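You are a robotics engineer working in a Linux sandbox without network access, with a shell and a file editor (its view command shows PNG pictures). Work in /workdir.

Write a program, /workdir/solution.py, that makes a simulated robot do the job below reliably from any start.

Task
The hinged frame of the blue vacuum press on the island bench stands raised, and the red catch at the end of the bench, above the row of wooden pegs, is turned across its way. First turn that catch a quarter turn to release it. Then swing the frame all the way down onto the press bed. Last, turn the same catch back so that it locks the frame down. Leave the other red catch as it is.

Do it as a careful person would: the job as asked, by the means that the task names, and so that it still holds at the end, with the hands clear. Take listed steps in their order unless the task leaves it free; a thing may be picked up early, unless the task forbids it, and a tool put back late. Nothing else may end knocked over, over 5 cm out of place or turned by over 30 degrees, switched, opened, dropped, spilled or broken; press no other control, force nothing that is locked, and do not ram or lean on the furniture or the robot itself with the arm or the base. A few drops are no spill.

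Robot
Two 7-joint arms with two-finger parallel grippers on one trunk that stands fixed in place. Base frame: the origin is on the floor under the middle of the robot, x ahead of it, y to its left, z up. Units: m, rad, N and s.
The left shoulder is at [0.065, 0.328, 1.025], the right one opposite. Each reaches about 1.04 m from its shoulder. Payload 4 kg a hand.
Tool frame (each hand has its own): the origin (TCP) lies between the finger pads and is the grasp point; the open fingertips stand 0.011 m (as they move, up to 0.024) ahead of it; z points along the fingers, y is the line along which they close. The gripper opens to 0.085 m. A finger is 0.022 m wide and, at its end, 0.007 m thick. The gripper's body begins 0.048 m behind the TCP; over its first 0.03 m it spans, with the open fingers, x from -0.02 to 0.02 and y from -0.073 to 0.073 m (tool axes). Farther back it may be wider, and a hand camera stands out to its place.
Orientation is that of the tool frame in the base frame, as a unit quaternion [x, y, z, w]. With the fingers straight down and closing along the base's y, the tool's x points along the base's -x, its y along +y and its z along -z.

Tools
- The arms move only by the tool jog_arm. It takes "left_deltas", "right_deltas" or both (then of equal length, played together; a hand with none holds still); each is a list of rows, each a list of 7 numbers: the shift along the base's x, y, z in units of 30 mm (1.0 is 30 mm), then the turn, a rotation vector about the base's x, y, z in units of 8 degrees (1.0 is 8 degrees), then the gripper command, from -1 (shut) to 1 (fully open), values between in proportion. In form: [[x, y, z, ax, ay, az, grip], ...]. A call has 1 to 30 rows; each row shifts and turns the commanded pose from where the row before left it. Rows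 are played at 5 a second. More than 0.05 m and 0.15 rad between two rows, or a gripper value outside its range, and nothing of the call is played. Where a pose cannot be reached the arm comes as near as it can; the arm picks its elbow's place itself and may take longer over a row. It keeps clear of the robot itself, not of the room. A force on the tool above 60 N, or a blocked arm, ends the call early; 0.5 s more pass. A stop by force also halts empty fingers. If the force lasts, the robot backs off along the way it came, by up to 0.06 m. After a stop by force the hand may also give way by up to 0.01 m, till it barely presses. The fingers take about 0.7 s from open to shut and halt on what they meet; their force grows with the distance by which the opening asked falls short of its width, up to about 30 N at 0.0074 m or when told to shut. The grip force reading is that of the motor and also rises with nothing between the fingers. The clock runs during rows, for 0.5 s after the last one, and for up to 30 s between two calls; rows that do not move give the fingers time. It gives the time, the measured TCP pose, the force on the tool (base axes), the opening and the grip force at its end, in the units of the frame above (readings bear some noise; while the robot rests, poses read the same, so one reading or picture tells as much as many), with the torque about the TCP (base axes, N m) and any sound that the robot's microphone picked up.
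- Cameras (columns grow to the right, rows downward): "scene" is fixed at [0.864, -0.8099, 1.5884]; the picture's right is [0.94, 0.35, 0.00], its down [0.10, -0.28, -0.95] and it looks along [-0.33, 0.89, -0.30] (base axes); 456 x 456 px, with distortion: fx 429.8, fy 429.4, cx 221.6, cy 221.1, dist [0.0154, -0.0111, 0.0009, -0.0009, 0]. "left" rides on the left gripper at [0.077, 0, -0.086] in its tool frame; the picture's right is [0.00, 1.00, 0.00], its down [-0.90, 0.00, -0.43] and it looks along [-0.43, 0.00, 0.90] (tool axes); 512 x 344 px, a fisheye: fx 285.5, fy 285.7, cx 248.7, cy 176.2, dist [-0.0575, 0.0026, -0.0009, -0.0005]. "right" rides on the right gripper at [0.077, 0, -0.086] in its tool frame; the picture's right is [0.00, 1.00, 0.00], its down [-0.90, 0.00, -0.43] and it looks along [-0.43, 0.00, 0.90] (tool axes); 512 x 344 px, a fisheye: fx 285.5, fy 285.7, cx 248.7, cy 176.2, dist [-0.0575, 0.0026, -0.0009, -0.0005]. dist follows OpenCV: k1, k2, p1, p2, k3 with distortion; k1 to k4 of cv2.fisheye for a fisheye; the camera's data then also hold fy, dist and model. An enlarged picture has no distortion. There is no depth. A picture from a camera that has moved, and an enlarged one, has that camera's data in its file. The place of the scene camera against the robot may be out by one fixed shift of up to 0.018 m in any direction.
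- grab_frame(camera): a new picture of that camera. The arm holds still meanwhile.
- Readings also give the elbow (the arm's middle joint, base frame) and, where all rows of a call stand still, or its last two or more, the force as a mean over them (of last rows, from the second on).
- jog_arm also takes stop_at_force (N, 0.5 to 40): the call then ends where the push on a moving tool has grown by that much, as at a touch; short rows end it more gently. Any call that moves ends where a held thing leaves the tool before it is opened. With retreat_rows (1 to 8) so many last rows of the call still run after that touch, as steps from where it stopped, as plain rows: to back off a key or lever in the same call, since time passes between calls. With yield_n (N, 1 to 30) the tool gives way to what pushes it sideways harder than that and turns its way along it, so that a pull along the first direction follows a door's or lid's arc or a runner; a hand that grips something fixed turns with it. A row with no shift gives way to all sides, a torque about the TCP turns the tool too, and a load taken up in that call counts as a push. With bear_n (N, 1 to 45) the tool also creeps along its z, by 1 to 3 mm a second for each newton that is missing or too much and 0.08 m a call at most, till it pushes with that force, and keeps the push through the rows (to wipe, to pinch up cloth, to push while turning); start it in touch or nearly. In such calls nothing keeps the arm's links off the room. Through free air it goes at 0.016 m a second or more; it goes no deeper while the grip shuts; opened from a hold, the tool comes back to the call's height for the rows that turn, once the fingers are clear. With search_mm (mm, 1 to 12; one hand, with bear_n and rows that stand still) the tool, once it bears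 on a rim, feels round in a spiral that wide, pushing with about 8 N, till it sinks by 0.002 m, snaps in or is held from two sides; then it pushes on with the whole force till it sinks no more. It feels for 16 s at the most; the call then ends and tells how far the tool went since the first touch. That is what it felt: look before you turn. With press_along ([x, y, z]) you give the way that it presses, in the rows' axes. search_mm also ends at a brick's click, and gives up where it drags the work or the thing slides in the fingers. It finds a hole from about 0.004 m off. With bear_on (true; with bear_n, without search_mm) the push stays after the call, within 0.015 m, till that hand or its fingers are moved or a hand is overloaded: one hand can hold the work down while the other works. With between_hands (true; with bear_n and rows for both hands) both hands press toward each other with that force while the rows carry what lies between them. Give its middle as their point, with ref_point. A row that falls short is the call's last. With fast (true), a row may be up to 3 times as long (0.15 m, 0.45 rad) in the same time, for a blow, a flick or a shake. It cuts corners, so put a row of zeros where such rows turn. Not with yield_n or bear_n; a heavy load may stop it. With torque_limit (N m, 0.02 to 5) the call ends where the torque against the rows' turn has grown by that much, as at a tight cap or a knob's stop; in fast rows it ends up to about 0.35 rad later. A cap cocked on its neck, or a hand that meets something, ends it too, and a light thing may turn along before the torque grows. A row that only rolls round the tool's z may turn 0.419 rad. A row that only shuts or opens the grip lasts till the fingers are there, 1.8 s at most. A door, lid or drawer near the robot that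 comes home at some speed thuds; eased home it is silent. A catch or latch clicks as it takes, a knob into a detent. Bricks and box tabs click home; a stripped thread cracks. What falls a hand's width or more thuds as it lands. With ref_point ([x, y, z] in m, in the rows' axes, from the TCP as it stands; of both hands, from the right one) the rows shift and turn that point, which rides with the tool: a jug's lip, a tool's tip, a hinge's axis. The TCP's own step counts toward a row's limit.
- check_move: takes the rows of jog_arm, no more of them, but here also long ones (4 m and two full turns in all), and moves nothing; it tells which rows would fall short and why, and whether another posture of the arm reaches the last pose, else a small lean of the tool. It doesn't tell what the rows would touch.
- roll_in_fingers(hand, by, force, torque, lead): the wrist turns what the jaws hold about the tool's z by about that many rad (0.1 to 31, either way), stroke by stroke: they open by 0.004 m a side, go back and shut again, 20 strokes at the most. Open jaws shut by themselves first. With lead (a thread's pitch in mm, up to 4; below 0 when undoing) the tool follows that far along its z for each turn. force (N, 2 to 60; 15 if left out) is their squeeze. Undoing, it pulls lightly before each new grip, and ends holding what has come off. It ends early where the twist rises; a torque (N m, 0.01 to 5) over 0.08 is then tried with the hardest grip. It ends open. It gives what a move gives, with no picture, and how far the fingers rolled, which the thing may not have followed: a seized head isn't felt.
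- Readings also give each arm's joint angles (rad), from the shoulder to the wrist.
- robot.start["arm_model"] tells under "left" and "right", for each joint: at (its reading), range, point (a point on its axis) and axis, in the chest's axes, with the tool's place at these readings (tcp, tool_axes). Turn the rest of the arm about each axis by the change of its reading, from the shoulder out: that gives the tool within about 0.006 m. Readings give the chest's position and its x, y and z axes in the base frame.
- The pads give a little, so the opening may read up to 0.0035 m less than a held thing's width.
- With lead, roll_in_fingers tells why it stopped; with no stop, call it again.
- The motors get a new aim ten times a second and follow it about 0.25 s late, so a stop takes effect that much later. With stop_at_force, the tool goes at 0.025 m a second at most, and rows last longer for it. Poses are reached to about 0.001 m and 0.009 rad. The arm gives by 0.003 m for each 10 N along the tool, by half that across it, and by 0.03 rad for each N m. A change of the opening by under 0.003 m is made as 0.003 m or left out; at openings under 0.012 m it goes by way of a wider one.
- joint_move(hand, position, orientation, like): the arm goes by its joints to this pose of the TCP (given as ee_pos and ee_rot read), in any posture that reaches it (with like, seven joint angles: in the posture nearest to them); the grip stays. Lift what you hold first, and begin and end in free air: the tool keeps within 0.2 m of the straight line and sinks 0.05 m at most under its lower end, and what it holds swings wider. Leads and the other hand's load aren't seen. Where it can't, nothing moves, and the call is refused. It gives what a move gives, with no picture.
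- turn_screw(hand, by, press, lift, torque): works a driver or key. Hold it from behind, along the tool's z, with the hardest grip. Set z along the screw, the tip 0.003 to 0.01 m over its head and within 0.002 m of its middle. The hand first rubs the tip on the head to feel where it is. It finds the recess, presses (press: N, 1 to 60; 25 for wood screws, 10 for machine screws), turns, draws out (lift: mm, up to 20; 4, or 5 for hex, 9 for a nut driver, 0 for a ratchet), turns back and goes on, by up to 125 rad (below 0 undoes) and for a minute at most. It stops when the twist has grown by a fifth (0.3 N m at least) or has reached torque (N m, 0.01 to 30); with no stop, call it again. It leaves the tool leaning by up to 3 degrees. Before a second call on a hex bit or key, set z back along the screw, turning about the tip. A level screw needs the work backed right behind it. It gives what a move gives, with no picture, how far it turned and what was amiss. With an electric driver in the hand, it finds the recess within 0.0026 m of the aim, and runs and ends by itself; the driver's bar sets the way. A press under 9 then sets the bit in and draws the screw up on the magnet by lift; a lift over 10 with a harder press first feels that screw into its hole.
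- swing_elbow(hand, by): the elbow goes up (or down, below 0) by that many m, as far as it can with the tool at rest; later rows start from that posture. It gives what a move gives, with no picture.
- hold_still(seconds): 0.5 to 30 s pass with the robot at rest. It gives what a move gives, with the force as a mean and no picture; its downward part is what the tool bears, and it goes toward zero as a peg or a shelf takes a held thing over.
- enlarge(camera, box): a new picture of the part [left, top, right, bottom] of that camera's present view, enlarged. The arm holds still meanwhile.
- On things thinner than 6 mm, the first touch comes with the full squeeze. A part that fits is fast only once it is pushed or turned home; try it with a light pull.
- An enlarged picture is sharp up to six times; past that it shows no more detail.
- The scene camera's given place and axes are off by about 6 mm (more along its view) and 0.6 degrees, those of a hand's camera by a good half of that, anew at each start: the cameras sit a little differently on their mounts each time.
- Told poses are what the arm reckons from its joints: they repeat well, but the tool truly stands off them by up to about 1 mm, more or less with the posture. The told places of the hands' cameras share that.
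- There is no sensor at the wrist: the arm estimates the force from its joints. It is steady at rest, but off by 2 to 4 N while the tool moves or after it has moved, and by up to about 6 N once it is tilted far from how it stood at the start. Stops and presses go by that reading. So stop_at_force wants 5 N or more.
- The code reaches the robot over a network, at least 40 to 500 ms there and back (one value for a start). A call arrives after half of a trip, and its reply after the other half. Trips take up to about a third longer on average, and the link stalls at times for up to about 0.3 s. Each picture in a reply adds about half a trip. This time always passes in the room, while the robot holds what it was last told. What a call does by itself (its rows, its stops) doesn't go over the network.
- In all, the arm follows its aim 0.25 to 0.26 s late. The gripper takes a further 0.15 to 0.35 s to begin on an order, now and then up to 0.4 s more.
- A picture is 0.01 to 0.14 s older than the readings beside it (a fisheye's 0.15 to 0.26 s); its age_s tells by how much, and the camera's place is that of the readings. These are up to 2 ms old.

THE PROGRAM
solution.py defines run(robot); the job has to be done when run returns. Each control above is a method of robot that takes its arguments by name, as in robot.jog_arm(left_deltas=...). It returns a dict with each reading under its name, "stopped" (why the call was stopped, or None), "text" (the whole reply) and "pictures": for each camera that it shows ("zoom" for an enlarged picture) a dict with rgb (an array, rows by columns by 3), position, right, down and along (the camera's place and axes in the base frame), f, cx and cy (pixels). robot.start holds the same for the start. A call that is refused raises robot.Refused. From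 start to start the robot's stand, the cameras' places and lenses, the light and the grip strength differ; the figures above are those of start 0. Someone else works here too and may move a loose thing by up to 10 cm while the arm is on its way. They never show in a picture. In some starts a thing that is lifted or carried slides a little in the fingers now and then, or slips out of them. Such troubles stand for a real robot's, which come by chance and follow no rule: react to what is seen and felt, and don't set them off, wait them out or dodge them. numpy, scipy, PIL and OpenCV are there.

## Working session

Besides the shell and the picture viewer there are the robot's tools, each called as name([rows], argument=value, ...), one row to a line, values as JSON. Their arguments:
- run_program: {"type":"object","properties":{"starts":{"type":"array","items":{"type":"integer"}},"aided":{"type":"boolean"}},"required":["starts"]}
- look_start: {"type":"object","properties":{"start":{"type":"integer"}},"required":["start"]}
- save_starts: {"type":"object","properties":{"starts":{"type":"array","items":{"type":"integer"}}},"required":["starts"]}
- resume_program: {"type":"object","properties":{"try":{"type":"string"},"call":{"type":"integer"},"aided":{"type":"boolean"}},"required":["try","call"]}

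Start 0 reads:
t: 0.0
left_ee_pos: [0.3735, 0.3358, 1.1292]
left_ee_rot: [-0.001, 1.0, 0.0, 0.0]
left_force: [0.0, 0.0, 0.0]
left_torque: [0.0, 0.0, 0.0]
left_opening: 0.0852
left_finger_force: 0.1
left_joint angles: [1.902, -0.581, 1.161, 1.62, 0.538, 1.749, 2.433]
left_elbow: [0.1421, 0.54, 1.38]
right_ee_pos: [0.3732, -0.3353, 1.1299]
right_ee_rot: [-0.001, 1.0, -0.002, 0.002]
right_force: [0.0, 0.0, 0.0]
right_torque: [0.0, 0.0, 0.0]
right_opening: 0.0852
right_finger_force: 0.0
right_joint angles: [2.039, -0.73, 1.045, 1.62, 0.654, 1.874, 2.238]
right_elbow: [0.1919, -0.5729, 1.342]
chest position: [-0.0001, 0.0, 1.0248]
chest axes: [[1.0, 0.0, 0.0], [0.0, 1.0, 0.0], [0.0, 0.0, 1.0]]
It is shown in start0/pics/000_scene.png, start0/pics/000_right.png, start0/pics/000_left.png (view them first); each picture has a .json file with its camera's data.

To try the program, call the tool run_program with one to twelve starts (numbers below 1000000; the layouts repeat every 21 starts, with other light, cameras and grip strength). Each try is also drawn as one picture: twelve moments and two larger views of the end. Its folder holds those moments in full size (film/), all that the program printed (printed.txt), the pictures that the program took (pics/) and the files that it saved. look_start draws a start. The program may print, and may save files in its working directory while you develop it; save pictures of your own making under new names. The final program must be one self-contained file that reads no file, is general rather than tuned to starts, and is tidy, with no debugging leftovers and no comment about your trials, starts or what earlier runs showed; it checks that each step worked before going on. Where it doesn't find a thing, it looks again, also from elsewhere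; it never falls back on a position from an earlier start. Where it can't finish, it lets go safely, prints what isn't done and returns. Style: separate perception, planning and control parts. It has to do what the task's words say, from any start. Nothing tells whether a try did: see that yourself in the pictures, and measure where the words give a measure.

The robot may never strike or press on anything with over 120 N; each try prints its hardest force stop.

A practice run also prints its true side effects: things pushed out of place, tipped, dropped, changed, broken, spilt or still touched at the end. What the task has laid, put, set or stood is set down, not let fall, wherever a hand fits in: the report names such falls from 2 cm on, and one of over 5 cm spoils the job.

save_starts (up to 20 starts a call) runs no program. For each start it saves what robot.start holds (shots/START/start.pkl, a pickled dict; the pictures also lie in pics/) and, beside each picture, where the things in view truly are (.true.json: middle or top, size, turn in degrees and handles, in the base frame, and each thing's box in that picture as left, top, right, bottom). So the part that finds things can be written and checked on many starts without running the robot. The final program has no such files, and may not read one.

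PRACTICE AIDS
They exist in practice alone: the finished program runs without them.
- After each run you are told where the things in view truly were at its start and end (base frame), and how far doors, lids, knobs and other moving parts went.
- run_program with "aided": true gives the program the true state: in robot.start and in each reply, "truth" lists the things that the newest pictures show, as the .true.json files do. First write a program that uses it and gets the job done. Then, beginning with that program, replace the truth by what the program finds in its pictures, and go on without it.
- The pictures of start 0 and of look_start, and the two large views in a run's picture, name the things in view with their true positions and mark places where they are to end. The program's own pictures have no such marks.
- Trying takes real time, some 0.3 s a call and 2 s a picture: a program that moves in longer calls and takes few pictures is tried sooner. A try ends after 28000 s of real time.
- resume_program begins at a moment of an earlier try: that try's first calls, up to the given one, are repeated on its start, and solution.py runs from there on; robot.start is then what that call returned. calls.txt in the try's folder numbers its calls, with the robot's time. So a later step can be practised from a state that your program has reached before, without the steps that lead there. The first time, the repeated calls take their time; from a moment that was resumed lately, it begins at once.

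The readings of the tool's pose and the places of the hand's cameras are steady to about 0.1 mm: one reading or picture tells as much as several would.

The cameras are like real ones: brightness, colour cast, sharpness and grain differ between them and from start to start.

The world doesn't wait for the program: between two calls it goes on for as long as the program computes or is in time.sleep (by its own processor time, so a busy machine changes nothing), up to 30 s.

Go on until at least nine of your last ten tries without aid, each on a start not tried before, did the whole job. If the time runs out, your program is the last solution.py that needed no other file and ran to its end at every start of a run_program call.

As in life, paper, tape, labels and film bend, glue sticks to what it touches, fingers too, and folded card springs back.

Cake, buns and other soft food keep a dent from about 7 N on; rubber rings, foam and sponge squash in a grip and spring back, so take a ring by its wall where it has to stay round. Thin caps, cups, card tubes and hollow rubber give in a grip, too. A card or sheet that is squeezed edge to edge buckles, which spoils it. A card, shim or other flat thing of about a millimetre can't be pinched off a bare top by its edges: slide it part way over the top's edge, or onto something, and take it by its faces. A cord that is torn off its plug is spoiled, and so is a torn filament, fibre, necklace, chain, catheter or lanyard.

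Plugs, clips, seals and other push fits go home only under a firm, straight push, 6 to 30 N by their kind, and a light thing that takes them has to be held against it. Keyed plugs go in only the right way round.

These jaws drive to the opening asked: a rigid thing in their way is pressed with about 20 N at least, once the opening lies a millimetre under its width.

```bash
cd /workdir; ls -laR . | head -50; cat start0/pics/*.json; nproc; free -g; python3 -c "import numpy, scipy, cv2, PIL; print(numpy.__version__, scipy.__version__, cv2.__version__, PIL.__version__)"
```

```text
.:
total 16
drwxr-xr-x  4 agent agent 4096 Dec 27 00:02 .
drwxr-xr-x 22 root  root  4096 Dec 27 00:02 ..
drwxr-xr-x  2 agent agent 4096 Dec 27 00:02 pics
drwxr-xr-x  3 agent agent 4096 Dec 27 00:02 start0

./pics:
total 8
drwxr-xr-x 2 agent agent 4096 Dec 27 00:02 .
drwxr-xr-x 4 agent agent 4096 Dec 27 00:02 ..

./start0:
total 12
drwxr-xr-x 3 agent agent 4096 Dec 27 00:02 .
drwxr-xr-x 4 agent agent 4096 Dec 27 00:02 ..
drwxr-xr-x 2 agent agent 4096 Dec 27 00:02 pics

./start0/pics:
total 844
drwxr-xr-x 2 agent agent   4096 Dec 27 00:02 .
drwxr-xr-x 3 agent agent   4096 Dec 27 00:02 ..
-rw-r--r-- 1 agent agent    272 Jan  1  1970 000_left.json
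-rw-r--r-- 1 agent agent 265868 Jan  1  1970 000_left.png
-rw-r--r-- 1 agent agent    275 Jan  1  1970 000_right.json
-rw-r--r-- 1 agent agent 263823 Jan  1  1970 000_right.png
-rw-r--r-- 1 agent agent    274 Jan  1  1970 000_scene.json
-rw-r--r-- 1 agent agent 311024 Jan  1  1970 000_scene.png
{"position": [0.2969, 0.336, 1.2151], "right": [-0.0005, 1.0, -0.0011], "down": [0.9024, 0.0008, 0.431], "along": [0.431, -0.0008, -0.9024], "f": 285.5, "cx": 248.7, "cy": 176.2, "fy": 285.7, "dist": [-0.0575, 0.0026, -0.0009, -0.0005], "model": "fisheye", "age_s": 0.234}{"position": [0.296, -0.3346, 1.2171], "right": [-0.0006, 1.0, -0.0051], "down": [0.9008, 0.0028, 0.4343], "along": [0.4343, -0.0043, -0.9008], "f": 285.5, "cx": 248.7, "cy": 176.2, "fy": 285.7, "dist": [-0.0575, 0.0026, -0.0009, -0.0005], "model": "fisheye", "age_s": 0.198}{"position": [0.864, -0.8099, 1.5884], "right": [0.9367, 0.3502, 0.0], "down": [0.1039, -0.2778, -0.955], "along": [-0.3345, 0.8945, -0.2965], "f": 429.8, "cx": 221.6, "cy": 221.1, "fy": 429.4, "dist": [0.0154, -0.0111, 0.0009, -0.0009, 0], "model": "radial", "age_s": 0.02}2
               total        used        free      shared  buff/cache   available
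Mem:               3           0           3           0           0           3
Swap:              0           0           0
2.3.5 1.16.1 4.12.0 12.3.0
```

View /workdir/start0/pics/000_scene.png

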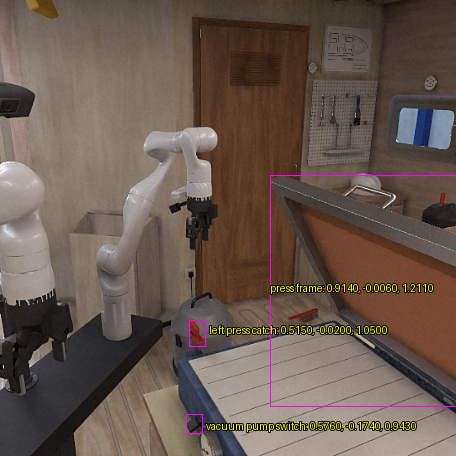

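View /workdir/start0/pics/000_right.png

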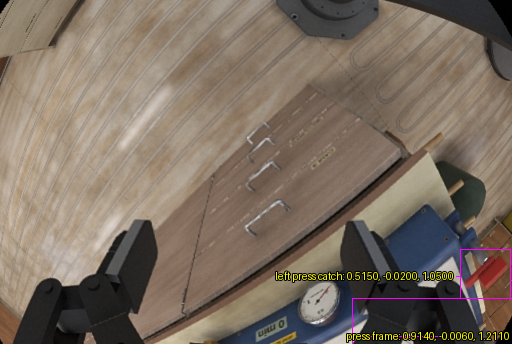

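View /workdir/start0/pics/000_left.png

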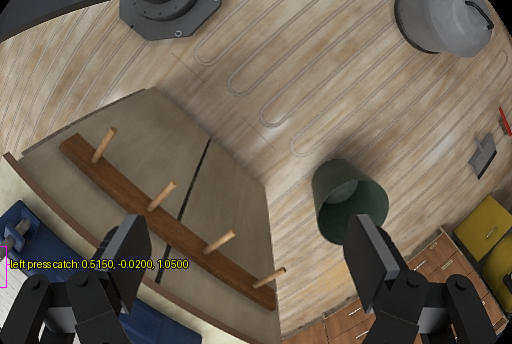

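save_starts(starts=[0,1,2,3,4,5,6,7,8,9,10,11,12,13,14,15,16,17,18,19])

```text
shots/0: start.pkl, pics/000_scene.true.json, pics/000_right.true.json, pics/000_left.true.json
shots/1: start.pkl, pics/000_scene.true.json, pics/000_right.true.json, pics/000_left.true.json
shots/2: start.pkl, pics/000_scene.true.json, pics/000_right.true.json, pics/000_left.true.json
shots/3: start.pkl, pics/000_scene.true.json, pics/000_right.true.json, pics/000_left.true.json
shots/4: start.pkl, pics/000_scene.true.json, pics/000_right.true.json, pics/000_left.true.json
shots/5: start.pkl, pics/000_scene.true.json, pics/000_right.true.json, pics/000_left.true.json
shots/6: start.pkl, pics/000_scene.true.json, pics/000_right.true.json, pics/000_left.true.json
shots/7: start.pkl, pics/000_scene.true.json, pics/000_right.true.json, pics/000_left.true.json
shots/8: start.pkl, pics/000_scene.true.json, pics/000_right.true.json, pics/000_left.true.json
shots/9: start.pkl, pics/000_scene.true.json, pics/000_right.true.json, pics/000_left.true.json
shots/10: start.pkl, pics/000_scene.true.json, pics/000_right.true.json, pics/000_left.true.json
shots/11: start.pkl, pics/000_scene.true.json, pics/000_right.true.json, pics/000_left.true.json
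shots/12: start.pkl, pics/000_scene.true.json, pics/000_right.true.json, pics/000_left.true.json
shots/13: start.pkl, pics/000_scene.true.json, pics/000_right.true.json, pics/000_left.true.json
shots/14: start.pkl, pics/000_scene.true.json, pics/000_right.true.json, pics/000_left.true.json
shots/15: start.pkl, pics/000_scene.true.json, pics/000_right.true.json, pics/000_left.true.json
shots/16: start.pkl, pics/000_scene.true.json, pics/000_right.true.json, pics/000_left.true.json
shots/17: start.pkl, pics/000_scene.true.json, pics/000_right.true.json, pics/000_left.true.json
shots/18: start.pkl, pics/000_scene.true.json, pics/000_right.true.json, pics/000_left.true.json
shots/19: start.pkl, pics/000_scene.true.json, pics/000_right.true.json, pics/000_left.true.json
```

look_start(start=1)

```text
t: 0.0
left_ee_pos: [0.3742, 0.3348, 1.1295]
left_ee_rot: [0.0, 1.0, -0.001, 0.002]
left_force: [0.0, 0.0, 0.0]
left_torque: [0.0, 0.0, 0.0]
left_opening: 0.0852
left_finger_force: 0.0
left_joint angles: [1.902, -0.579, 1.159, 1.62, 0.536, 1.745, 2.435]
left_elbow: [0.142, 0.541, 1.3801]
right_ee_pos: [0.3731, -0.3358, 1.1294]
right_ee_rot: [0.0, 1.0, -0.002, 0.001]
right_force: [0.0, 0.0, 0.0]
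right_torque: [0.0, 0.0, 0.0]
right_opening: 0.0852
right_finger_force: 0.1
right_joint angles: [2.039, -0.731, 1.045, 1.62, 0.653, 1.874, 2.238]
right_elbow: [0.192, -0.5729, 1.342]
chest position: [0.0, 0.0001, 1.0249]
chest axes: [[1.0, 0.0, 0.0], [0.0, 1.0, 0.0], [0.0, 0.0, 1.0]]
pictures: runs/002_start1/pics/000_scene.png, runs/002_start1/pics/000_right.png, runs/002_start1/pics/000_left.png
```

```bash
cd /workdir; ls shots/0 shots/0/pics; for f in shots/0/pics/*.true.json; do echo $f; cat $f; echo; done; python3 -c "
import pickle
d=pickle.load(open('shots/0/start.pkl','rb'))
for k,v in d.items():
    if k=='pictures':
        for c,p in v.items(): print(c,{a:(b if a!='rgb' else b.shape) for a,b in p.items()})
    else: print(k,repr(v))
"
```

```text
shots/0:
pics
start.pkl

shots/0/pics:
000_left.json
000_left.png
000_left.true.json
000_right.json
000_right.png
000_right.true.json
000_scene.json
000_scene.png
000_scene.true.json
shots/0/pics/000_left.true.json
{"time_s": 0.0, "things": [{"name": "left press catch", "centre": [0.515, -0.02, 1.05], "handles": [[0.511, -0.016, 1.058]], "moves": "turns", "axis": [0.0, 0.0, -1.0], "pivot": [0.511, -0.016, 1.04], "now": 0.0, "shut_open": [0.0, 90.0], "box": [-21, 246, 6, 287]}, {"name": "press frame", "centre": [0.914, -0.006, 1.211], "handles": [[0.864, -0.055, 1.417]], "moves": "turns", "axis": [-0.71, 0.71, 0.0], "pivot": [0.985, 0.066, 1.01], "now": 60.0, "shut_open": [0.0, 80.0]}, {"name": "vacuum pump switch", "centre": [0.576, -0.174, 0.943], "handles": [[0.571, -0.178, 0.94]], "moves": "turns", "axis": [-0.71, 0.71, 0.0], "pivot": [0.587, -0.163, 0.95], "now": -0.0, "shut_open": [0.0, 50.0]}]}
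shots/0/pics/000_right.true.json
{"time_s": 0.0, "things": [{"name": "left press catch", "centre": [0.515, -0.02, 1.05], "handles": [[0.511, -0.016, 1.058]], "moves": "turns", "axis": [0.0, 0.0, -1.0], "pivot": [0.511, -0.016, 1.04], "now": 0.0, "shut_open": [0.0, 90.0], "box": [460, 249, 510, 298]}, {"name": "press frame", "centre": [0.914, -0.006, 1.211], "handles": [[0.864, -0.055, 1.417]], "moves": "turns", "axis": [-0.71, 0.71, 0.0], "pivot": [0.985, 0.066, 1.01], "now": 60.0, "shut_open": [0.0, 80.0], "box": [352, 298, 531, 447]}, {"name": "vacuum pump switch", "centre": [0.576, -0.174, 0.943], "handles": [[0.571, -0.178, 0.94]], "moves": "turns", "axis": [-0.71, 0.71, 0.0], "pivot": [0.587, -0.163, 0.95], "now": -0.0, "shut_open": [0.0, 50.0]}]}
shots/0/pics/000_scene.true.json
{"time_s": 0.0, "things": [{"name": "left press catch", "centre": [0.515, -0.02, 1.05], "handles": [[0.511, -0.016, 1.058]], "moves": "turns", "axis": [0.0, 0.0, -1.0], "pivot": [0.511, -0.016, 1.04], "now": 0.0, "shut_open": [0.0, 90.0], "box": [189, 320, 205, 346]}, {"name": "press frame", "centre": [0.914, -0.006, 1.211], "handles": [[0.864, -0.055, 1.417]], "moves": "turns", "axis": [-0.71, 0.71, 0.0], "pivot": [0.985, 0.066, 1.01], "now": 60.0, "shut_open": [0.0, 80.0], "box": [270, 175, 458, 406]}, {"name": "vacuum pump switch", "centre": [0.576, -0.174, 0.943], "handles": [[0.571, -0.178, 0.94]], "moves": "turns", "axis": [-0.71, 0.71, 0.0], "pivot": [0.587, -0.163, 0.95], "now": -0.0, "shut_open": [0.0, 50.0], "box": [186, 414, 202, 433]}]}
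stopped None
text 't: 0.0\nleft_ee_pos: [0.3735, 0.3358, 1.1292]\nleft_ee_rot: [-0.001, 1.0, 0.0, 0.0]\nleft_force: [0.0, 0.0, 0.0]\nleft_torque: [0.0, 0.0, 0.0]\nleft_opening: 0.0852\nleft_finger_force: 0.1\nleft_joint angles: [1.902, -0.581, 1.161, 1.62, 0.538, 1.749, 2.433]\nleft_elbow: [0.1421, 0.54, 1.38]\nright_ee_pos: [0.3732, -0.3353, 1.1299]\nright_ee_rot: [-0.001, 1.0, -0.002, 0.002]\nright_force: [0.0, 0.0, 0.0]\nright_torque: [0.0, 0.0, 0.0]\nright_opening: 0.0852\nright_finger_force: 0.0\nright_joint angles: [2.039, -0.73, 1.045, 1.62, 0.654, 1.874, 2.238]\nright_elbow: [0.1919, -0.5729, 1.342]\nchest position: [-0.0001, 0.0, 1.0248]\nchest axes: [[1.0, 0.0, 0.0], [0.0, 1.0, 0.0], [0.0, 0.0, 1.0]]'
t 0.0
left_ee_pos [0.3735, 0.3358, 1.1292]
left_ee_rot [-0.001, 1.0, 0.0, 0.0]
left_force [0.0, 0.0, 0.0]
left_torque [0.0, 0.0, 0.0]
left_opening 0.0852
left_finger_force 0.1
left_joint angles [1.902, -0.581, 1.161, 1.62, 0.538, 1.749, 2.433]
left_elbow [0.1421, 0.54, 1.38]
right_ee_pos [0.3732, -0.3353, 1.1299]
right_ee_rot [-0.001, 1.0, -0.002, 0.002]
right_force [0.0, 0.0, 0.0]
right_torque [0.0, 0.0, 0.0]
right_opening 0.0852
right_finger_force 0.0
right_joint angles [2.039, -0.73, 1.045, 1.62, 0.654, 1.874, 2.238]
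right_elbow [0.1919, -0.5729, 1.342]
chest position [-0.0001, 0.0, 1.0248]
chest axes [[1.0, 0.0, 0.0], [0.0, 1.0, 0.0], [0.0, 0.0, 1.0]]
scene {'position': array([ 0.864 , -0.8099,  1.5884]), 'right': array([0.9367, 0.3502, 0.    ]), 'down': array([ 0.1039, -0.2778, -0.955 ]), 'along': array([-0.3345,  0.8945, -0.2965]), 'f': 429.8, 'cx': 221.6, 'cy': 221.1, 'fy': 429.4, 'dist': array([ 0.0154, -0.0111,  0.0009, -0.0009,  0.    ]), 'model': 'radial', 'age_s': 0.02, 'rgb': (456, 456, 3)}
right {'position': array([ 0.296 , -0.3346,  1.2171]), 'right': array([-6.0e-04,  1.0e+00, -5.1e-03]), 'down': array([0.9008, 0.0028, 0.4343]), 'along': array([ 0.4343, -0.0043, -0.9008]), 'f': 285.5, 'cx': 248.7, 'cy': 176.2, 'fy': 285.7, 'dist': array([-0.0575,  0.0026, -0.0009, -0.0005]), 'model': 'fisheye', 'age_s': 0.198, 'rgb': (344, 512, 3)}
left {'position': array([0.2969, 0.336 , 1.2151]), 'right': array([-5.0e-04,  1.0e+00, -1.1e-03]), 'down': array([9.024e-01, 8.000e-04, 4.310e-01]), 'along': array([ 4.310e-01, -8.000e-04, -9.024e-01]), 'f': 285.5, 'cx': 248.7, 'cy': 176.2, 'fy': 285.7, 'dist': array([-0.0575,  0.0026, -0.0009, -0.0005]), 'model': 'fisheye', 'age_s': 0.234, 'rgb': (344, 512, 3)}
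arm_model {'left': {'at': [1.90311, -0.58032, 1.16152, 1.62001, 0.53669, 1.74882, 2.43386], 'range': [[-3.05433, 3.05433], [-2.19911, 2.19911], [-3.05433, 3.05433], [0.03491, 2.53073], [-3.05433, 3.05433], [-2.04204, 2.04204], [-3.05433, 3.05433]], 'point': [[0.06, 0.33, -0.1284], [0.0651, 0.3282, 0.0], [0.1087, 0.4352, 0.1759], [0.1424, 0.5405, 0.3551], [0.2945, 0.4036, 0.3951], [0.3737, 0.3358, 0.4139], [0.3736, 0.3357, 0.2464]], 'axis': [[0.0, 0.0, -1.0], [0.9453, -0.3262, 0.0], [0.1789, 0.5184, 0.8363], [0.6265, 0.5954, -0.5031], [0.7489, -0.6386, 0.1768], [0.6488, 0.7609, 0.0003], [0.0, 0.0004, -1.0]], 'slides': [False, False, False, False, False, False, False], 'tcp': [0.3736, 0.3358, 0.1044], 'tool_axes': [[-1.0, -0.0018, 0.0], [-0.0018, 1.0, 0.0004], [0.0, 0.0004, -1.0]]}, 'right': {'at': [2.03907, -0.73007, 1.0451, 1.61897, 0.65485, 1.87431, 2.23838], 'range': [[-3.05433, 3.05433], [-2.19911, 2.19911], [-3.05433, 3.05433], [0.03491, 2.53073], [-3.05433, 3.05433], [-2.04204, 2.04204], [-3.05433, 3.05433]], 'point': [[0.06, -0.33, -0.1284], [0.0648, -0.3276, 0.0], [0.1338, -0.4499, 0.1568], [0.1924, -0.5729, 0.3172], [0.3102, -0.414, 0.3831], [0.3724, -0.3342, 0.4147], [0.3729, -0.3347, 0.2472]], 'axis': [[0.0, 0.0, 1.0], [-0.8924, -0.4513, 0.0], [-0.301, 0.5951, -0.7451], [-0.7387, 0.3487, 0.5769], [-0.5879, -0.7519, -0.2984], [-0.7867, 0.6173, -0.0056], [-0.0041, 0.0038, 1.0]], 'slides': [False, False, False, False, False, False, False], 'tcp': [0.3735, -0.3353, 0.1052], 'tool_axes': [[-1.0, -0.0021, -0.0041], [-0.0021, 1.0, -0.0038], [0.0041, -0.0038, -1.0]]}}
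```

```bash
cd /workdir; mkdir -p tmp; python3 -c "
from PIL import Image, ImageDraw
for name,rng in (('a',range(0,10)),('b',range(10,20))):
    W=Image.new('RGB',(456*4,456*3))
    for i,s in enumerate(rng):
        im=Image.open(f'shots/{s}/pics/000_scene.png').convert('RGB')
        ImageDraw.Draw(im).text((5,5),str(s)+' '+str(im.size),fill=(255,255,0))
        W.paste(im,((i%4)*456,(i//4)*456))
    W.save(f'tmp/scenes_{name}.png')
"
```

```text
(no output)
```

View /workdir/tmp/scenes_a.png

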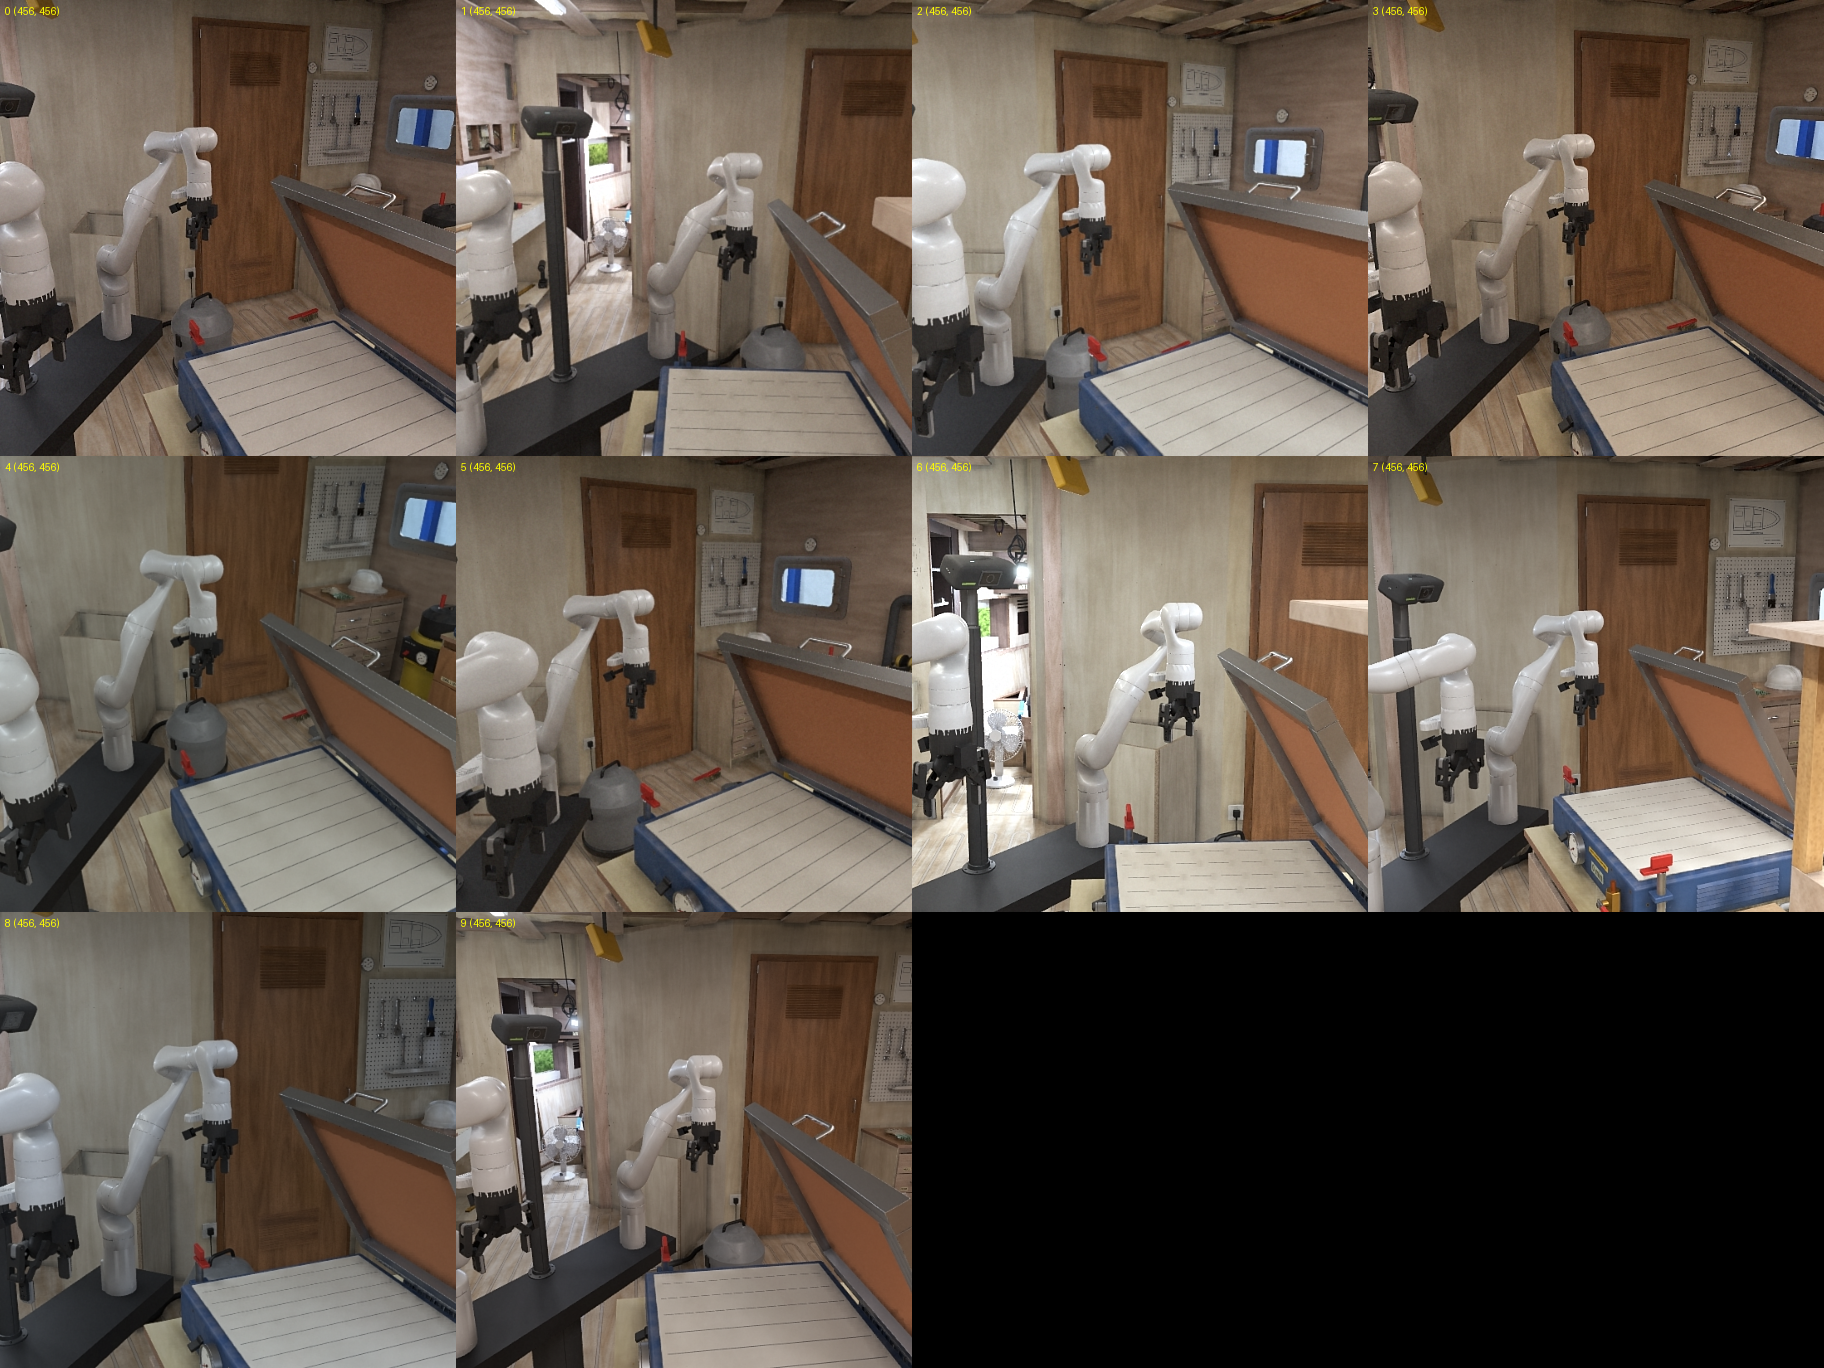

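View /workdir/tmp/scenes_b.png

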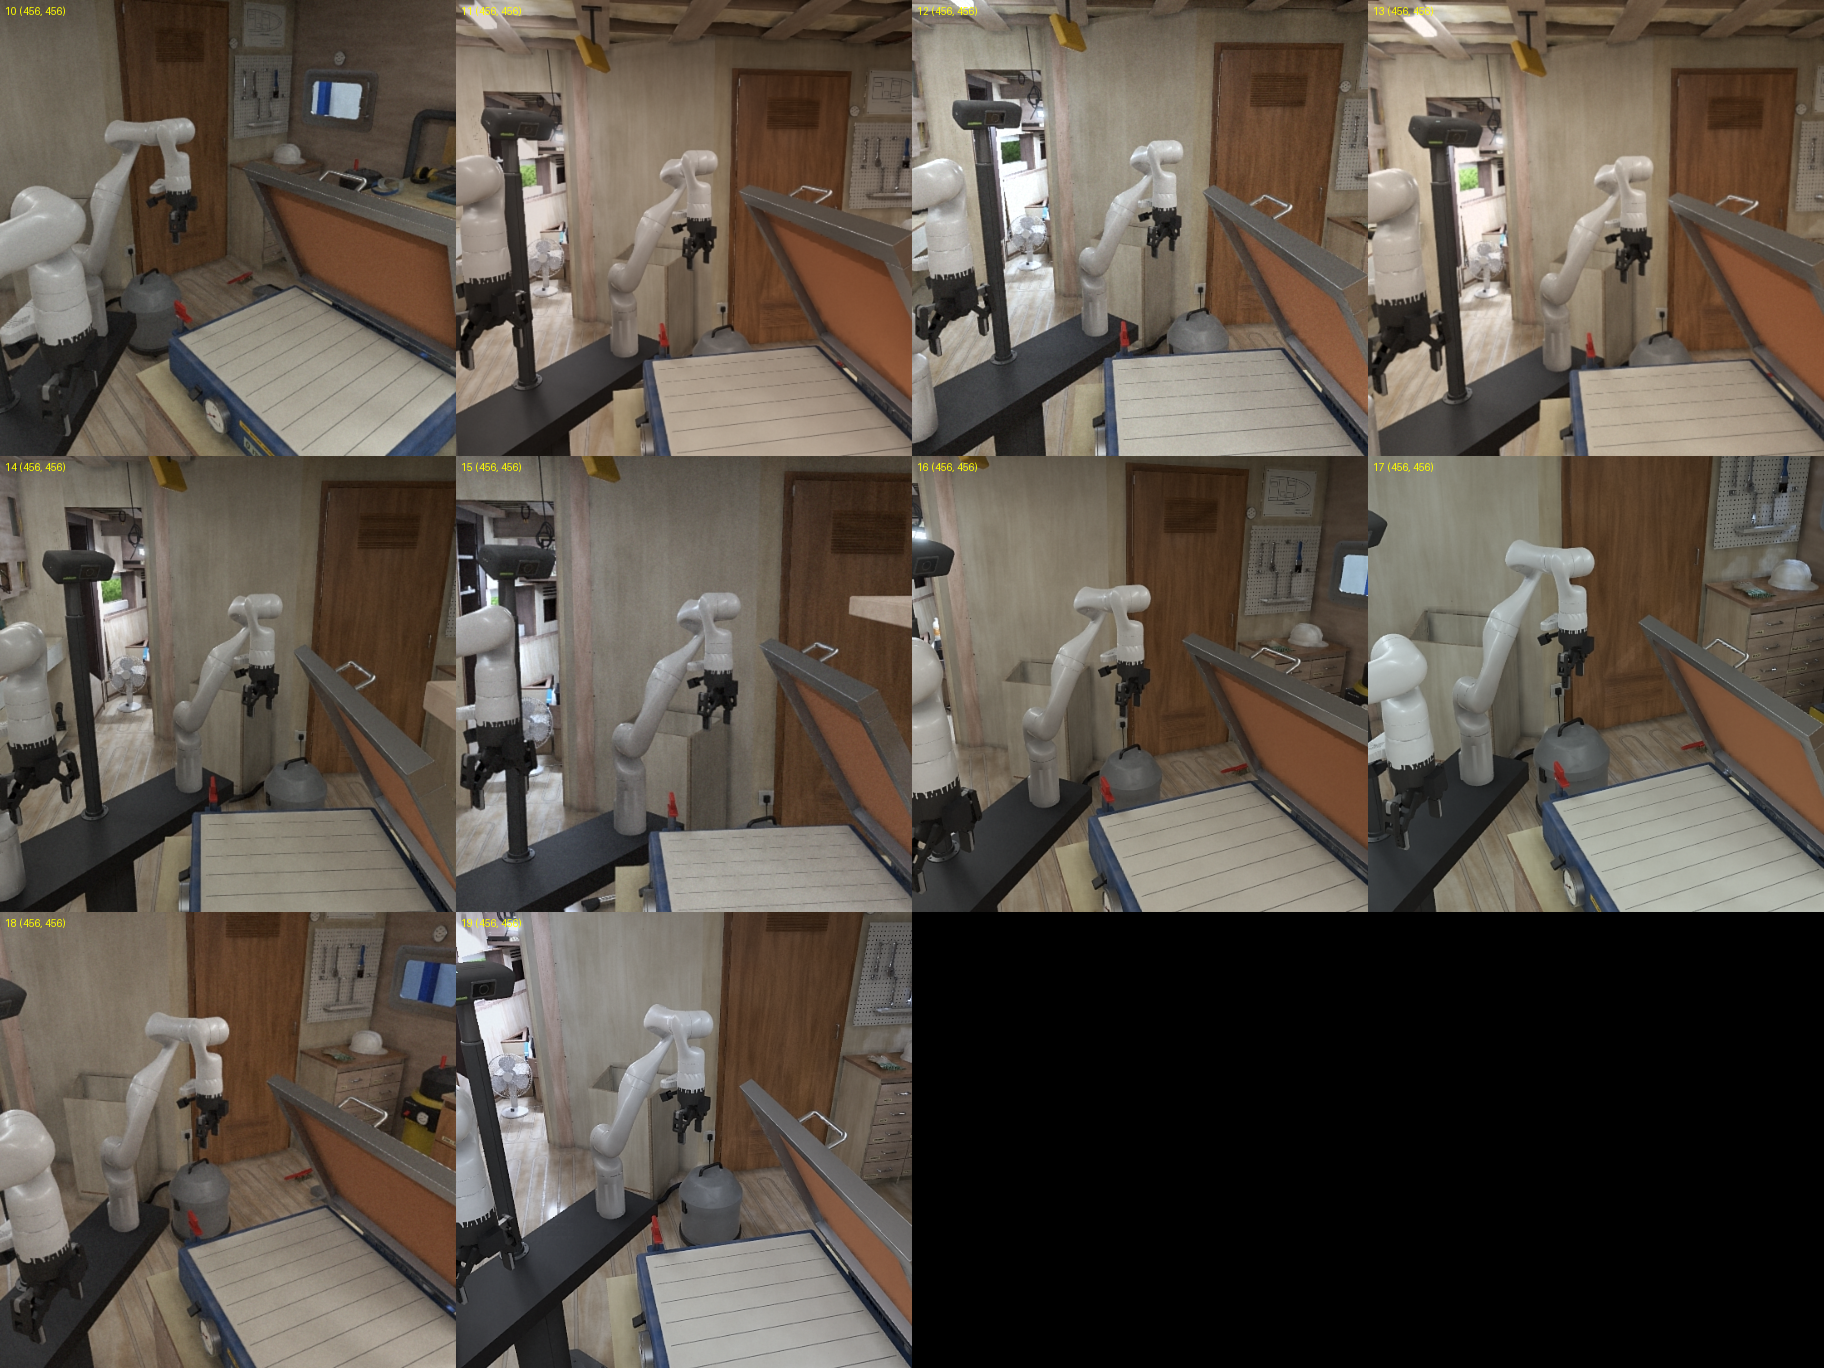

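save_starts(starts=[20,21,22,23,24,25,26,27,28,29,30,31,32,33,34,35,36,37,38,39])

```text
shots/20: start.pkl, pics/000_scene.true.json, pics/000_right.true.json, pics/000_left.true.json
shots/21: start.pkl, pics/000_scene.true.json, pics/000_right.true.json, pics/000_left.true.json
shots/22: start.pkl, pics/000_scene.true.json, pics/000_right.true.json, pics/000_left.true.json
shots/23: start.pkl, pics/000_scene.true.json, pics/000_right.true.json, pics/000_left.true.json
shots/24: start.pkl, pics/000_scene.true.json, pics/000_right.true.json, pics/000_left.true.json
shots/25: start.pkl, pics/000_scene.true.json, pics/000_right.true.json, pics/000_left.true.json
shots/26: start.pkl, pics/000_scene.true.json, pics/000_right.true.json, pics/000_left.true.json
shots/27: start.pkl, pics/000_scene.true.json, pics/000_right.true.json, pics/000_left.true.json
shots/28: start.pkl, pics/000_scene.true.json, pics/000_right.true.json, pics/000_left.true.json
shots/29: start.pkl, pics/000_scene.true.json, pics/000_right.true.json, pics/000_left.true.json
shots/30: start.pkl, pics/000_scene.true.json, pics/000_right.true.json, pics/000_left.true.json
shots/31: start.pkl, pics/000_scene.true.json, pics/000_right.true.json, pics/000_left.true.json
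shots/32: start.pkl, pics/000_scene.true.json, pics/000_right.true.json, pics/000_left.true.json
shots/33: start.pkl, pics/000_scene.true.json, pics/000_right.true.json, pics/000_left.true.json
shots/34: start.pkl, pics/000_scene.true.json, pics/000_right.true.json, pics/000_left.true.json
shots/35: start.pkl, pics/000_scene.true.json, pics/000_right.true.json, pics/000_left.true.json
shots/36: start.pkl, pics/000_scene.true.json, pics/000_right.true.json, pics/000_left.true.json
shots/37: start.pkl, pics/000_scene.true.json, pics/000_right.true.json, pics/000_left.true.json
shots/38: start.pkl, pics/000_scene.true.json, pics/000_right.true.json, pics/000_left.true.json
shots/39: start.pkl, pics/000_scene.true.json, pics/000_right.true.json, pics/000_left.true.json
```

```bash
cd /workdir; python3 -c "
import json,pickle,numpy as np,glob
for s in range(40):
    th={}
    for c in ('scene','left','right'):
        for t in json.load(open(f'shots/{s}/pics/000_{c}.true.json'))['things']:
            th.setdefault(t['name'],t)
    d=pickle.load(open(f'shots/{s}/start.pkl','rb'))
    f=th['press frame']; c=th.get('left press catch')
    print(s,'frame',f['pivot'],f['axis'],f['now'],f['handles'],'catch',c['pivot'],c['centre'],c['now'],[k for k in th if k not in('press frame','left press catch')], d['left_ee_pos'],d['right_ee_pos'], d['pictures']['scene']['position'], d['pictures']['scene']['f'],d['pictures']['left']['f'])
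    if 'right press catch' in th and s<10: print(th['right press catch'])
"
```

```text
0 frame [0.985, 0.066, 1.01] [-0.71, 0.71, 0.0] 60.0 [[0.864, -0.055, 1.417]] catch [0.511, -0.016, 1.04] [0.515, -0.02, 1.05] 0.0 ['vacuum pump switch'] [0.3735, 0.3358, 1.1292] [0.3732, -0.3353, 1.1299] [ 0.864  -0.8099  1.5884] 429.8 285.5
1 frame [0.914, 0.136, 1.01] [-0.71, 0.71, 0.0] 60.0 [[0.793, 0.015, 1.417]] catch [0.44, 0.055, 1.04] [0.445, 0.05, 1.05] 0.0 ['vacuum pump switch', 'press vent valve'] [0.3742, 0.3348, 1.1295] [0.3731, -0.3358, 1.1294] [ 1.0787 -0.5621  1.5584] 417.1 285.5
2 frame [0.95, 0.101, 1.01] [-0.71, 0.71, 0.0] 60.0 [[0.828, -0.02, 1.417]] catch [0.475, 0.02, 1.04] [0.48, 0.015, 1.05] 0.0 ['vacuum pump switch', 'press vent valve'] [0.3739, 0.3355, 1.1291] [0.3732, -0.3351, 1.1286] [ 0.7391 -0.8359  1.5142] 442.0 285.5
3 frame [0.985, 0.066, 1.01] [-0.71, 0.71, 0.0] 60.0 [[0.864, -0.055, 1.417]] catch [0.511, -0.016, 1.04] [0.515, -0.02, 1.05] 0.0 ['vacuum pump switch'] [0.3741, 0.3355, 1.1292] [0.3738, -0.3352, 1.1293] [ 0.8835 -0.8054  1.5698] 426.1 285.5
4 frame [0.914, 0.136, 1.01] [-0.71, 0.71, 0.0] 60.0 [[0.793, 0.015, 1.417]] catch [0.44, 0.055, 1.04] [0.445, 0.05, 1.05] 0.0 ['vacuum pump switch', 'press vent valve'] [0.374, 0.3355, 1.1293] [0.3735, -0.3355, 1.129] [ 0.7969 -0.711   1.7067] 442.0 285.5
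5 frame [0.95, 0.101, 1.01] [-0.71, 0.71, 0.0] 60.0 [[0.828, -0.02, 1.417]] catch [0.475, 0.02, 1.04] [0.48, 0.015, 1.05] 0.0 ['vacuum pump switch', 'press vent valve'] [0.3737, 0.3364, 1.1291] [0.3734, -0.3353, 1.1293] [ 0.6928 -0.8362  1.577 ] 441.5 285.5
6 frame [0.985, 0.066, 1.01] [-0.71, 0.71, 0.0] 60.0 [[0.864, -0.055, 1.417]] catch [0.511, -0.016, 1.04] [0.515, -0.02, 1.05] 0.0 ['vacuum pump switch'] [0.3739, 0.3355, 1.129] [0.3734, -0.3355, 1.1296] [ 1.3221 -0.9376  1.5442] 614.8 285.5
7 frame [0.914, 0.136, 1.01] [-0.71, 0.71, 0.0] 60.0 [[0.793, 0.015, 1.417]] catch [0.44, 0.055, 1.04] [0.445, 0.05, 1.05] 0.0 ['vacuum pump switch', 'press vent valve'] [0.3737, 0.3356, 1.1289] [0.3735, -0.3358, 1.129] [ 1.1595 -1.4215  1.6313] 621.6 285.5
8 frame [0.95, 0.101, 1.01] [-0.71, 0.71, 0.0] 60.0 [[0.828, -0.02, 1.417]] catch [0.475, 0.02, 1.04] [0.48, 0.015, 1.05] 0.0 ['vacuum pump switch', 'press vent valve'] [0.374, 0.3355, 1.1292] [0.3734, -0.3356, 1.1293] [ 1.0286 -1.0808  1.6036] 621.6 285.5
9 frame [0.985, 0.066, 1.01] [-0.71, 0.71, 0.0] 60.0 [[0.864, -0.055, 1.417]] catch [0.511, -0.016, 1.04] [0.515, -0.02, 1.05] 0.0 ['vacuum pump switch'] [0.3738, 0.3352, 1.1292] [0.3731, -0.3353, 1.1286] [ 1.0769 -0.674   1.5661] 410.1 285.5
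10 frame [0.914, 0.136, 1.01] [-0.71, 0.71, 0.0] 60.0 [[0.793, 0.015, 1.417]] catch [0.44, 0.055, 1.04] [0.445, 0.05, 1.05] 0.0 ['vacuum pump switch', 'press vent valve'] [0.3737, 0.3358, 1.1294] [0.3734, -0.3349, 1.1289] [ 0.663  -0.7887  1.6364] 418.1 285.5
11 frame [0.95, 0.101, 1.01] [-0.71, 0.71, 0.0] 60.0 [[0.828, -0.02, 1.417]] catch [0.475, 0.02, 1.04] [0.48, 0.015, 1.05] 0.0 ['vacuum pump switch', 'press vent valve'] [0.3739, 0.3355, 1.1293] [0.3734, -0.3354, 1.1295] [ 1.0139 -0.6911  1.4988] 409.8 285.5
12 frame [0.985, 0.066, 1.01] [-0.71, 0.71, 0.0] 60.0 [[0.864, -0.055, 1.417]] catch [0.511, -0.016, 1.04] [0.515, -0.02, 1.05] 0.0 ['vacuum pump switch'] [0.3745, 0.3358, 1.129] [0.3734, -0.3354, 1.1291] [ 1.0875 -0.6693  1.5495] 406.8 285.5
13 frame [0.914, 0.136, 1.01] [-0.71, 0.71, 0.0] 60.0 [[0.793, 0.015, 1.417]] catch [0.44, 0.055, 1.04] [0.445, 0.05, 1.05] 0.0 ['vacuum pump switch', 'press vent valve'] [0.3736, 0.3356, 1.1292] [0.3735, -0.3351, 1.1293] [ 1.02   -0.6331  1.507 ] 413.5 285.5
14 frame [0.95, 0.101, 1.01] [-0.71, 0.71, 0.0] 60.0 [[0.828, -0.02, 1.417]] catch [0.475, 0.02, 1.04] [0.48, 0.015, 1.05] 0.0 ['vacuum pump switch', 'press vent valve'] [0.374, 0.3357, 1.1292] [0.3733, -0.3354, 1.1294] [ 1.0739 -0.6129  1.5901] 418.7 285.5
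15 frame [0.985, 0.066, 1.01] [-0.71, 0.71, 0.0] 60.0 [[0.864, -0.055, 1.417]] catch [0.511, -0.016, 1.04] [0.515, -0.02, 1.05] 0.0 ['vacuum pump switch'] [0.3732, 0.3356, 1.1291] [0.3734, -0.3348, 1.129] [ 1.2997 -0.9566  1.5485] 616.2 285.5
16 frame [0.914, 0.136, 1.01] [-0.71, 0.71, 0.0] 60.0 [[0.793, 0.015, 1.417]] catch [0.44, 0.055, 1.04] [0.445, 0.05, 1.05] 0.0 ['vacuum pump switch', 'press vent valve'] [0.3736, 0.3356, 1.1291] [0.3734, -0.3353, 1.1293] [ 0.8567 -0.7183  1.6116] 437.2 285.5
17 frame [0.95, 0.101, 1.01] [-0.71, 0.71, 0.0] 60.0 [[0.828, -0.02, 1.417]] catch [0.475, 0.02, 1.04] [0.48, 0.015, 1.05] 0.0 ['vacuum pump switch', 'press vent valve'] [0.3737, 0.3356, 1.1292] [0.373, -0.3354, 1.129] [ 0.965  -1.0432  1.8163] 621.6 285.5
18 frame [0.914, 0.136, 1.01] [-0.71, 0.71, 0.0] 60.0 [[0.793, 0.015, 1.417]] catch [0.44, 0.055, 1.04] [0.445, 0.05, 1.05] 0.0 ['vacuum pump switch', 'press vent valve'] [0.3742, 0.3352, 1.1295] [0.3737, -0.3351, 1.1293] [ 0.7948 -0.7148  1.7006] 440.7 285.5
19 frame [0.95, 0.101, 1.01] [-0.71, 0.71, 0.0] 60.0 [[0.828, -0.02, 1.417]] catch [0.475, 0.02, 1.04] [0.48, 0.015, 1.05] 0.0 ['vacuum pump switch', 'press vent valve'] [0.3742, 0.3356, 1.1295] [0.3732, -0.3354, 1.1291] [ 0.9582 -0.6602  1.7066] 451.2 285.5
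20 frame [0.95, 0.101, 1.01] [-0.71, 0.71, 0.0] 60.0 [[0.828, -0.02, 1.417]] catch [0.475, 0.02, 1.04] [0.48, 0.015, 1.05] 0.0 ['vacuum pump switch', 'press vent valve'] [0.3736, 0.3356, 1.1291] [0.3732, -0.3356, 1.1285] [ 1.0227 -0.6359  1.6498] 434.3 285.5
21 frame [0.985, 0.066, 1.01] [-0.71, 0.71, 0.0] 60.0 [[0.864, -0.055, 1.417]] catch [0.511, -0.016, 1.04] [0.515, -0.02, 1.05] 0.0 ['vacuum pump switch'] [0.3734, 0.3359, 1.1294] [0.3736, -0.3354, 1.1295] [ 1.0005 -0.732   1.5777] 416.8 285.5
22 frame [0.914, 0.136, 1.01] [-0.71, 0.71, 0.0] 60.0 [[0.793, 0.015, 1.417]] catch [0.44, 0.055, 1.04] [0.445, 0.05, 1.05] 0.0 ['vacuum pump switch', 'press vent valve'] [0.374, 0.3352, 1.1293] [0.3732, -0.335, 1.1294] [ 0.7509 -0.7651  1.6203] 429.0 285.5
23 frame [0.95, 0.101, 1.01] [-0.71, 0.71, 0.0] 60.0 [[0.828, -0.02, 1.417]] catch [0.475, 0.02, 1.04] [0.48, 0.015, 1.05] 0.0 ['vacuum pump switch', 'press vent valve'] [0.3742, 0.3355, 1.1284] [0.3734, -0.3357, 1.1291] [ 0.7782 -0.7934  1.6258] 443.0 285.5
24 frame [0.985, 0.066, 1.01] [-0.71, 0.71, 0.0] 60.0 [[0.864, -0.055, 1.417]] catch [0.511, -0.016, 1.04] [0.515, -0.02, 1.05] 0.0 ['vacuum pump switch'] [0.3742, 0.3352, 1.1294] [0.3732, -0.3352, 1.1294] [ 0.6934 -0.8519  1.6533] 454.4 285.5
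25 frame [0.914, 0.136, 1.01] [-0.71, 0.71, 0.0] 60.0 [[0.793, 0.015, 1.417]] catch [0.44, 0.055, 1.04] [0.445, 0.05, 1.05] 0.0 ['vacuum pump switch', 'press vent valve'] [0.3746, 0.3355, 1.1295] [0.3729, -0.3357, 1.1288] [ 1.0209 -0.9937  1.758 ] 621.6 285.5
26 frame [0.95, 0.101, 1.01] [-0.71, 0.71, 0.0] 60.0 [[0.828, -0.02, 1.417]] catch [0.475, 0.02, 1.04] [0.48, 0.015, 1.05] 0.0 ['vacuum pump switch', 'press vent valve'] [0.3738, 0.3354, 1.1291] [0.3735, -0.3357, 1.1294] [ 1.229  -1.376   1.8326] 621.6 285.5
27 frame [0.985, 0.066, 1.01] [-0.71, 0.71, 0.0] 60.0 [[0.864, -0.055, 1.417]] catch [0.511, -0.016, 1.04] [0.515, -0.02, 1.05] 0.0 ['vacuum pump switch'] [0.3736, 0.3359, 1.1286] [0.3731, -0.3353, 1.1294] [ 1.0375 -0.6605  1.6854] 440.6 285.5
28 frame [0.914, 0.136, 1.01] [-0.71, 0.71, 0.0] 60.0 [[0.793, 0.015, 1.417]] catch [0.44, 0.055, 1.04] [0.445, 0.05, 1.05] 0.0 ['vacuum pump switch', 'press vent valve'] [0.3735, 0.3359, 1.1288] [0.373, -0.3353, 1.1289] [ 0.8727 -0.7379  1.5016] 426.9 285.5
29 frame [0.95, 0.101, 1.01] [-0.71, 0.71, 0.0] 60.0 [[0.828, -0.02, 1.417]] catch [0.475, 0.02, 1.04] [0.48, 0.015, 1.05] 0.0 ['vacuum pump switch', 'press vent valve'] [0.3742, 0.3352, 1.1294] [0.3733, -0.335, 1.1297] [ 0.7077 -0.8232  1.6082] 441.0 285.5
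30 frame [0.985, 0.066, 1.01] [-0.71, 0.71, 0.0] 60.0 [[0.864, -0.055, 1.417]] catch [0.511, -0.016, 1.04] [0.515, -0.02, 1.05] 0.0 ['vacuum pump switch'] [0.3741, 0.3355, 1.129] [0.3734, -0.3355, 1.1291] [ 1.0776 -0.6836  1.5299] 404.8 285.5
31 frame [0.914, 0.136, 1.01] [-0.71, 0.71, 0.0] 60.0 [[0.793, 0.015, 1.417]] catch [0.44, 0.055, 1.04] [0.445, 0.05, 1.05] 0.0 ['vacuum pump switch', 'press vent valve'] [0.3738, 0.3354, 1.1292] [0.3735, -0.3354, 1.1294] [ 0.7274 -0.7967  1.5347] 431.2 285.5
32 frame [0.95, 0.101, 1.01] [-0.71, 0.71, 0.0] 60.0 [[0.828, -0.02, 1.417]] catch [0.475, 0.02, 1.04] [0.48, 0.015, 1.05] 0.0 ['vacuum pump switch', 'press vent valve'] [0.3737, 0.3357, 1.129] [0.3736, -0.3352, 1.1293] [ 0.9322 -0.6694  1.7247] 456.6 285.5
33 frame [0.985, 0.066, 1.01] [-0.71, 0.71, 0.0] 60.0 [[0.864, -0.055, 1.417]] catch [0.511, -0.016, 1.04] [0.515, -0.02, 1.05] 0.0 ['vacuum pump switch'] [0.3738, 0.3355, 1.1293] [0.3731, -0.3355, 1.1289] [ 1.1223 -0.6316  1.5622] 407.2 285.5
34 frame [0.914, 0.136, 1.01] [-0.71, 0.71, 0.0] 60.0 [[0.793, 0.015, 1.417]] catch [0.44, 0.055, 1.04] [0.445, 0.05, 1.05] 0.0 ['vacuum pump switch', 'press vent valve'] [0.3735, 0.3353, 1.1291] [0.3736, -0.335, 1.1292] [ 0.9498 -0.624   1.691 ] 451.3 285.5
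35 frame [0.95, 0.101, 1.01] [-0.71, 0.71, 0.0] 60.0 [[0.828, -0.02, 1.417]] catch [0.475, 0.02, 1.04] [0.48, 0.015, 1.05] 0.0 ['vacuum pump switch', 'press vent valve'] [0.3738, 0.3351, 1.1292] [0.3733, -0.3358, 1.1289] [ 1.0623 -0.6379  1.5475] 411.6 285.5
36 frame [0.985, 0.066, 1.01] [-0.71, 0.71, 0.0] 60.0 [[0.864, -0.055, 1.417]] catch [0.511, -0.016, 1.04] [0.515, -0.02, 1.05] 0.0 ['vacuum pump switch'] [0.3733, 0.3356, 1.1294] [0.3739, -0.3356, 1.129] [ 0.9999 -0.6897  1.6879] 441.0 285.5
37 frame [0.914, 0.136, 1.01] [-0.71, 0.71, 0.0] 60.0 [[0.793, 0.015, 1.417]] catch [0.44, 0.055, 1.04] [0.445, 0.05, 1.05] 0.0 ['vacuum pump switch', 'press vent valve'] [0.3739, 0.3354, 1.1295] [0.3732, -0.3354, 1.1295] [ 1.0036 -1.0129  1.7324] 621.6 285.5
38 frame [0.95, 0.101, 1.01] [-0.71, 0.71, 0.0] 60.0 [[0.828, -0.02, 1.417]] catch [0.475, 0.02, 1.04] [0.48, 0.015, 1.05] 0.0 ['vacuum pump switch', 'press vent valve'] [0.3737, 0.3356, 1.1293] [0.3734, -0.3354, 1.1293] [ 1.0828 -1.0645  1.5338] 621.6 285.5
39 frame [0.914, 0.136, 1.01] [-0.71, 0.71, 0.0] 60.0 [[0.793, 0.015, 1.417]] catch [0.44, 0.055, 1.04] [0.445, 0.05, 1.05] 0.0 ['vacuum pump switch', 'press vent valve'] [0.374, 0.3354, 1.1291] [0.3733, -0.3351, 1.1295] [ 0.8137 -0.754   1.5659] 436.2 285.5
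```

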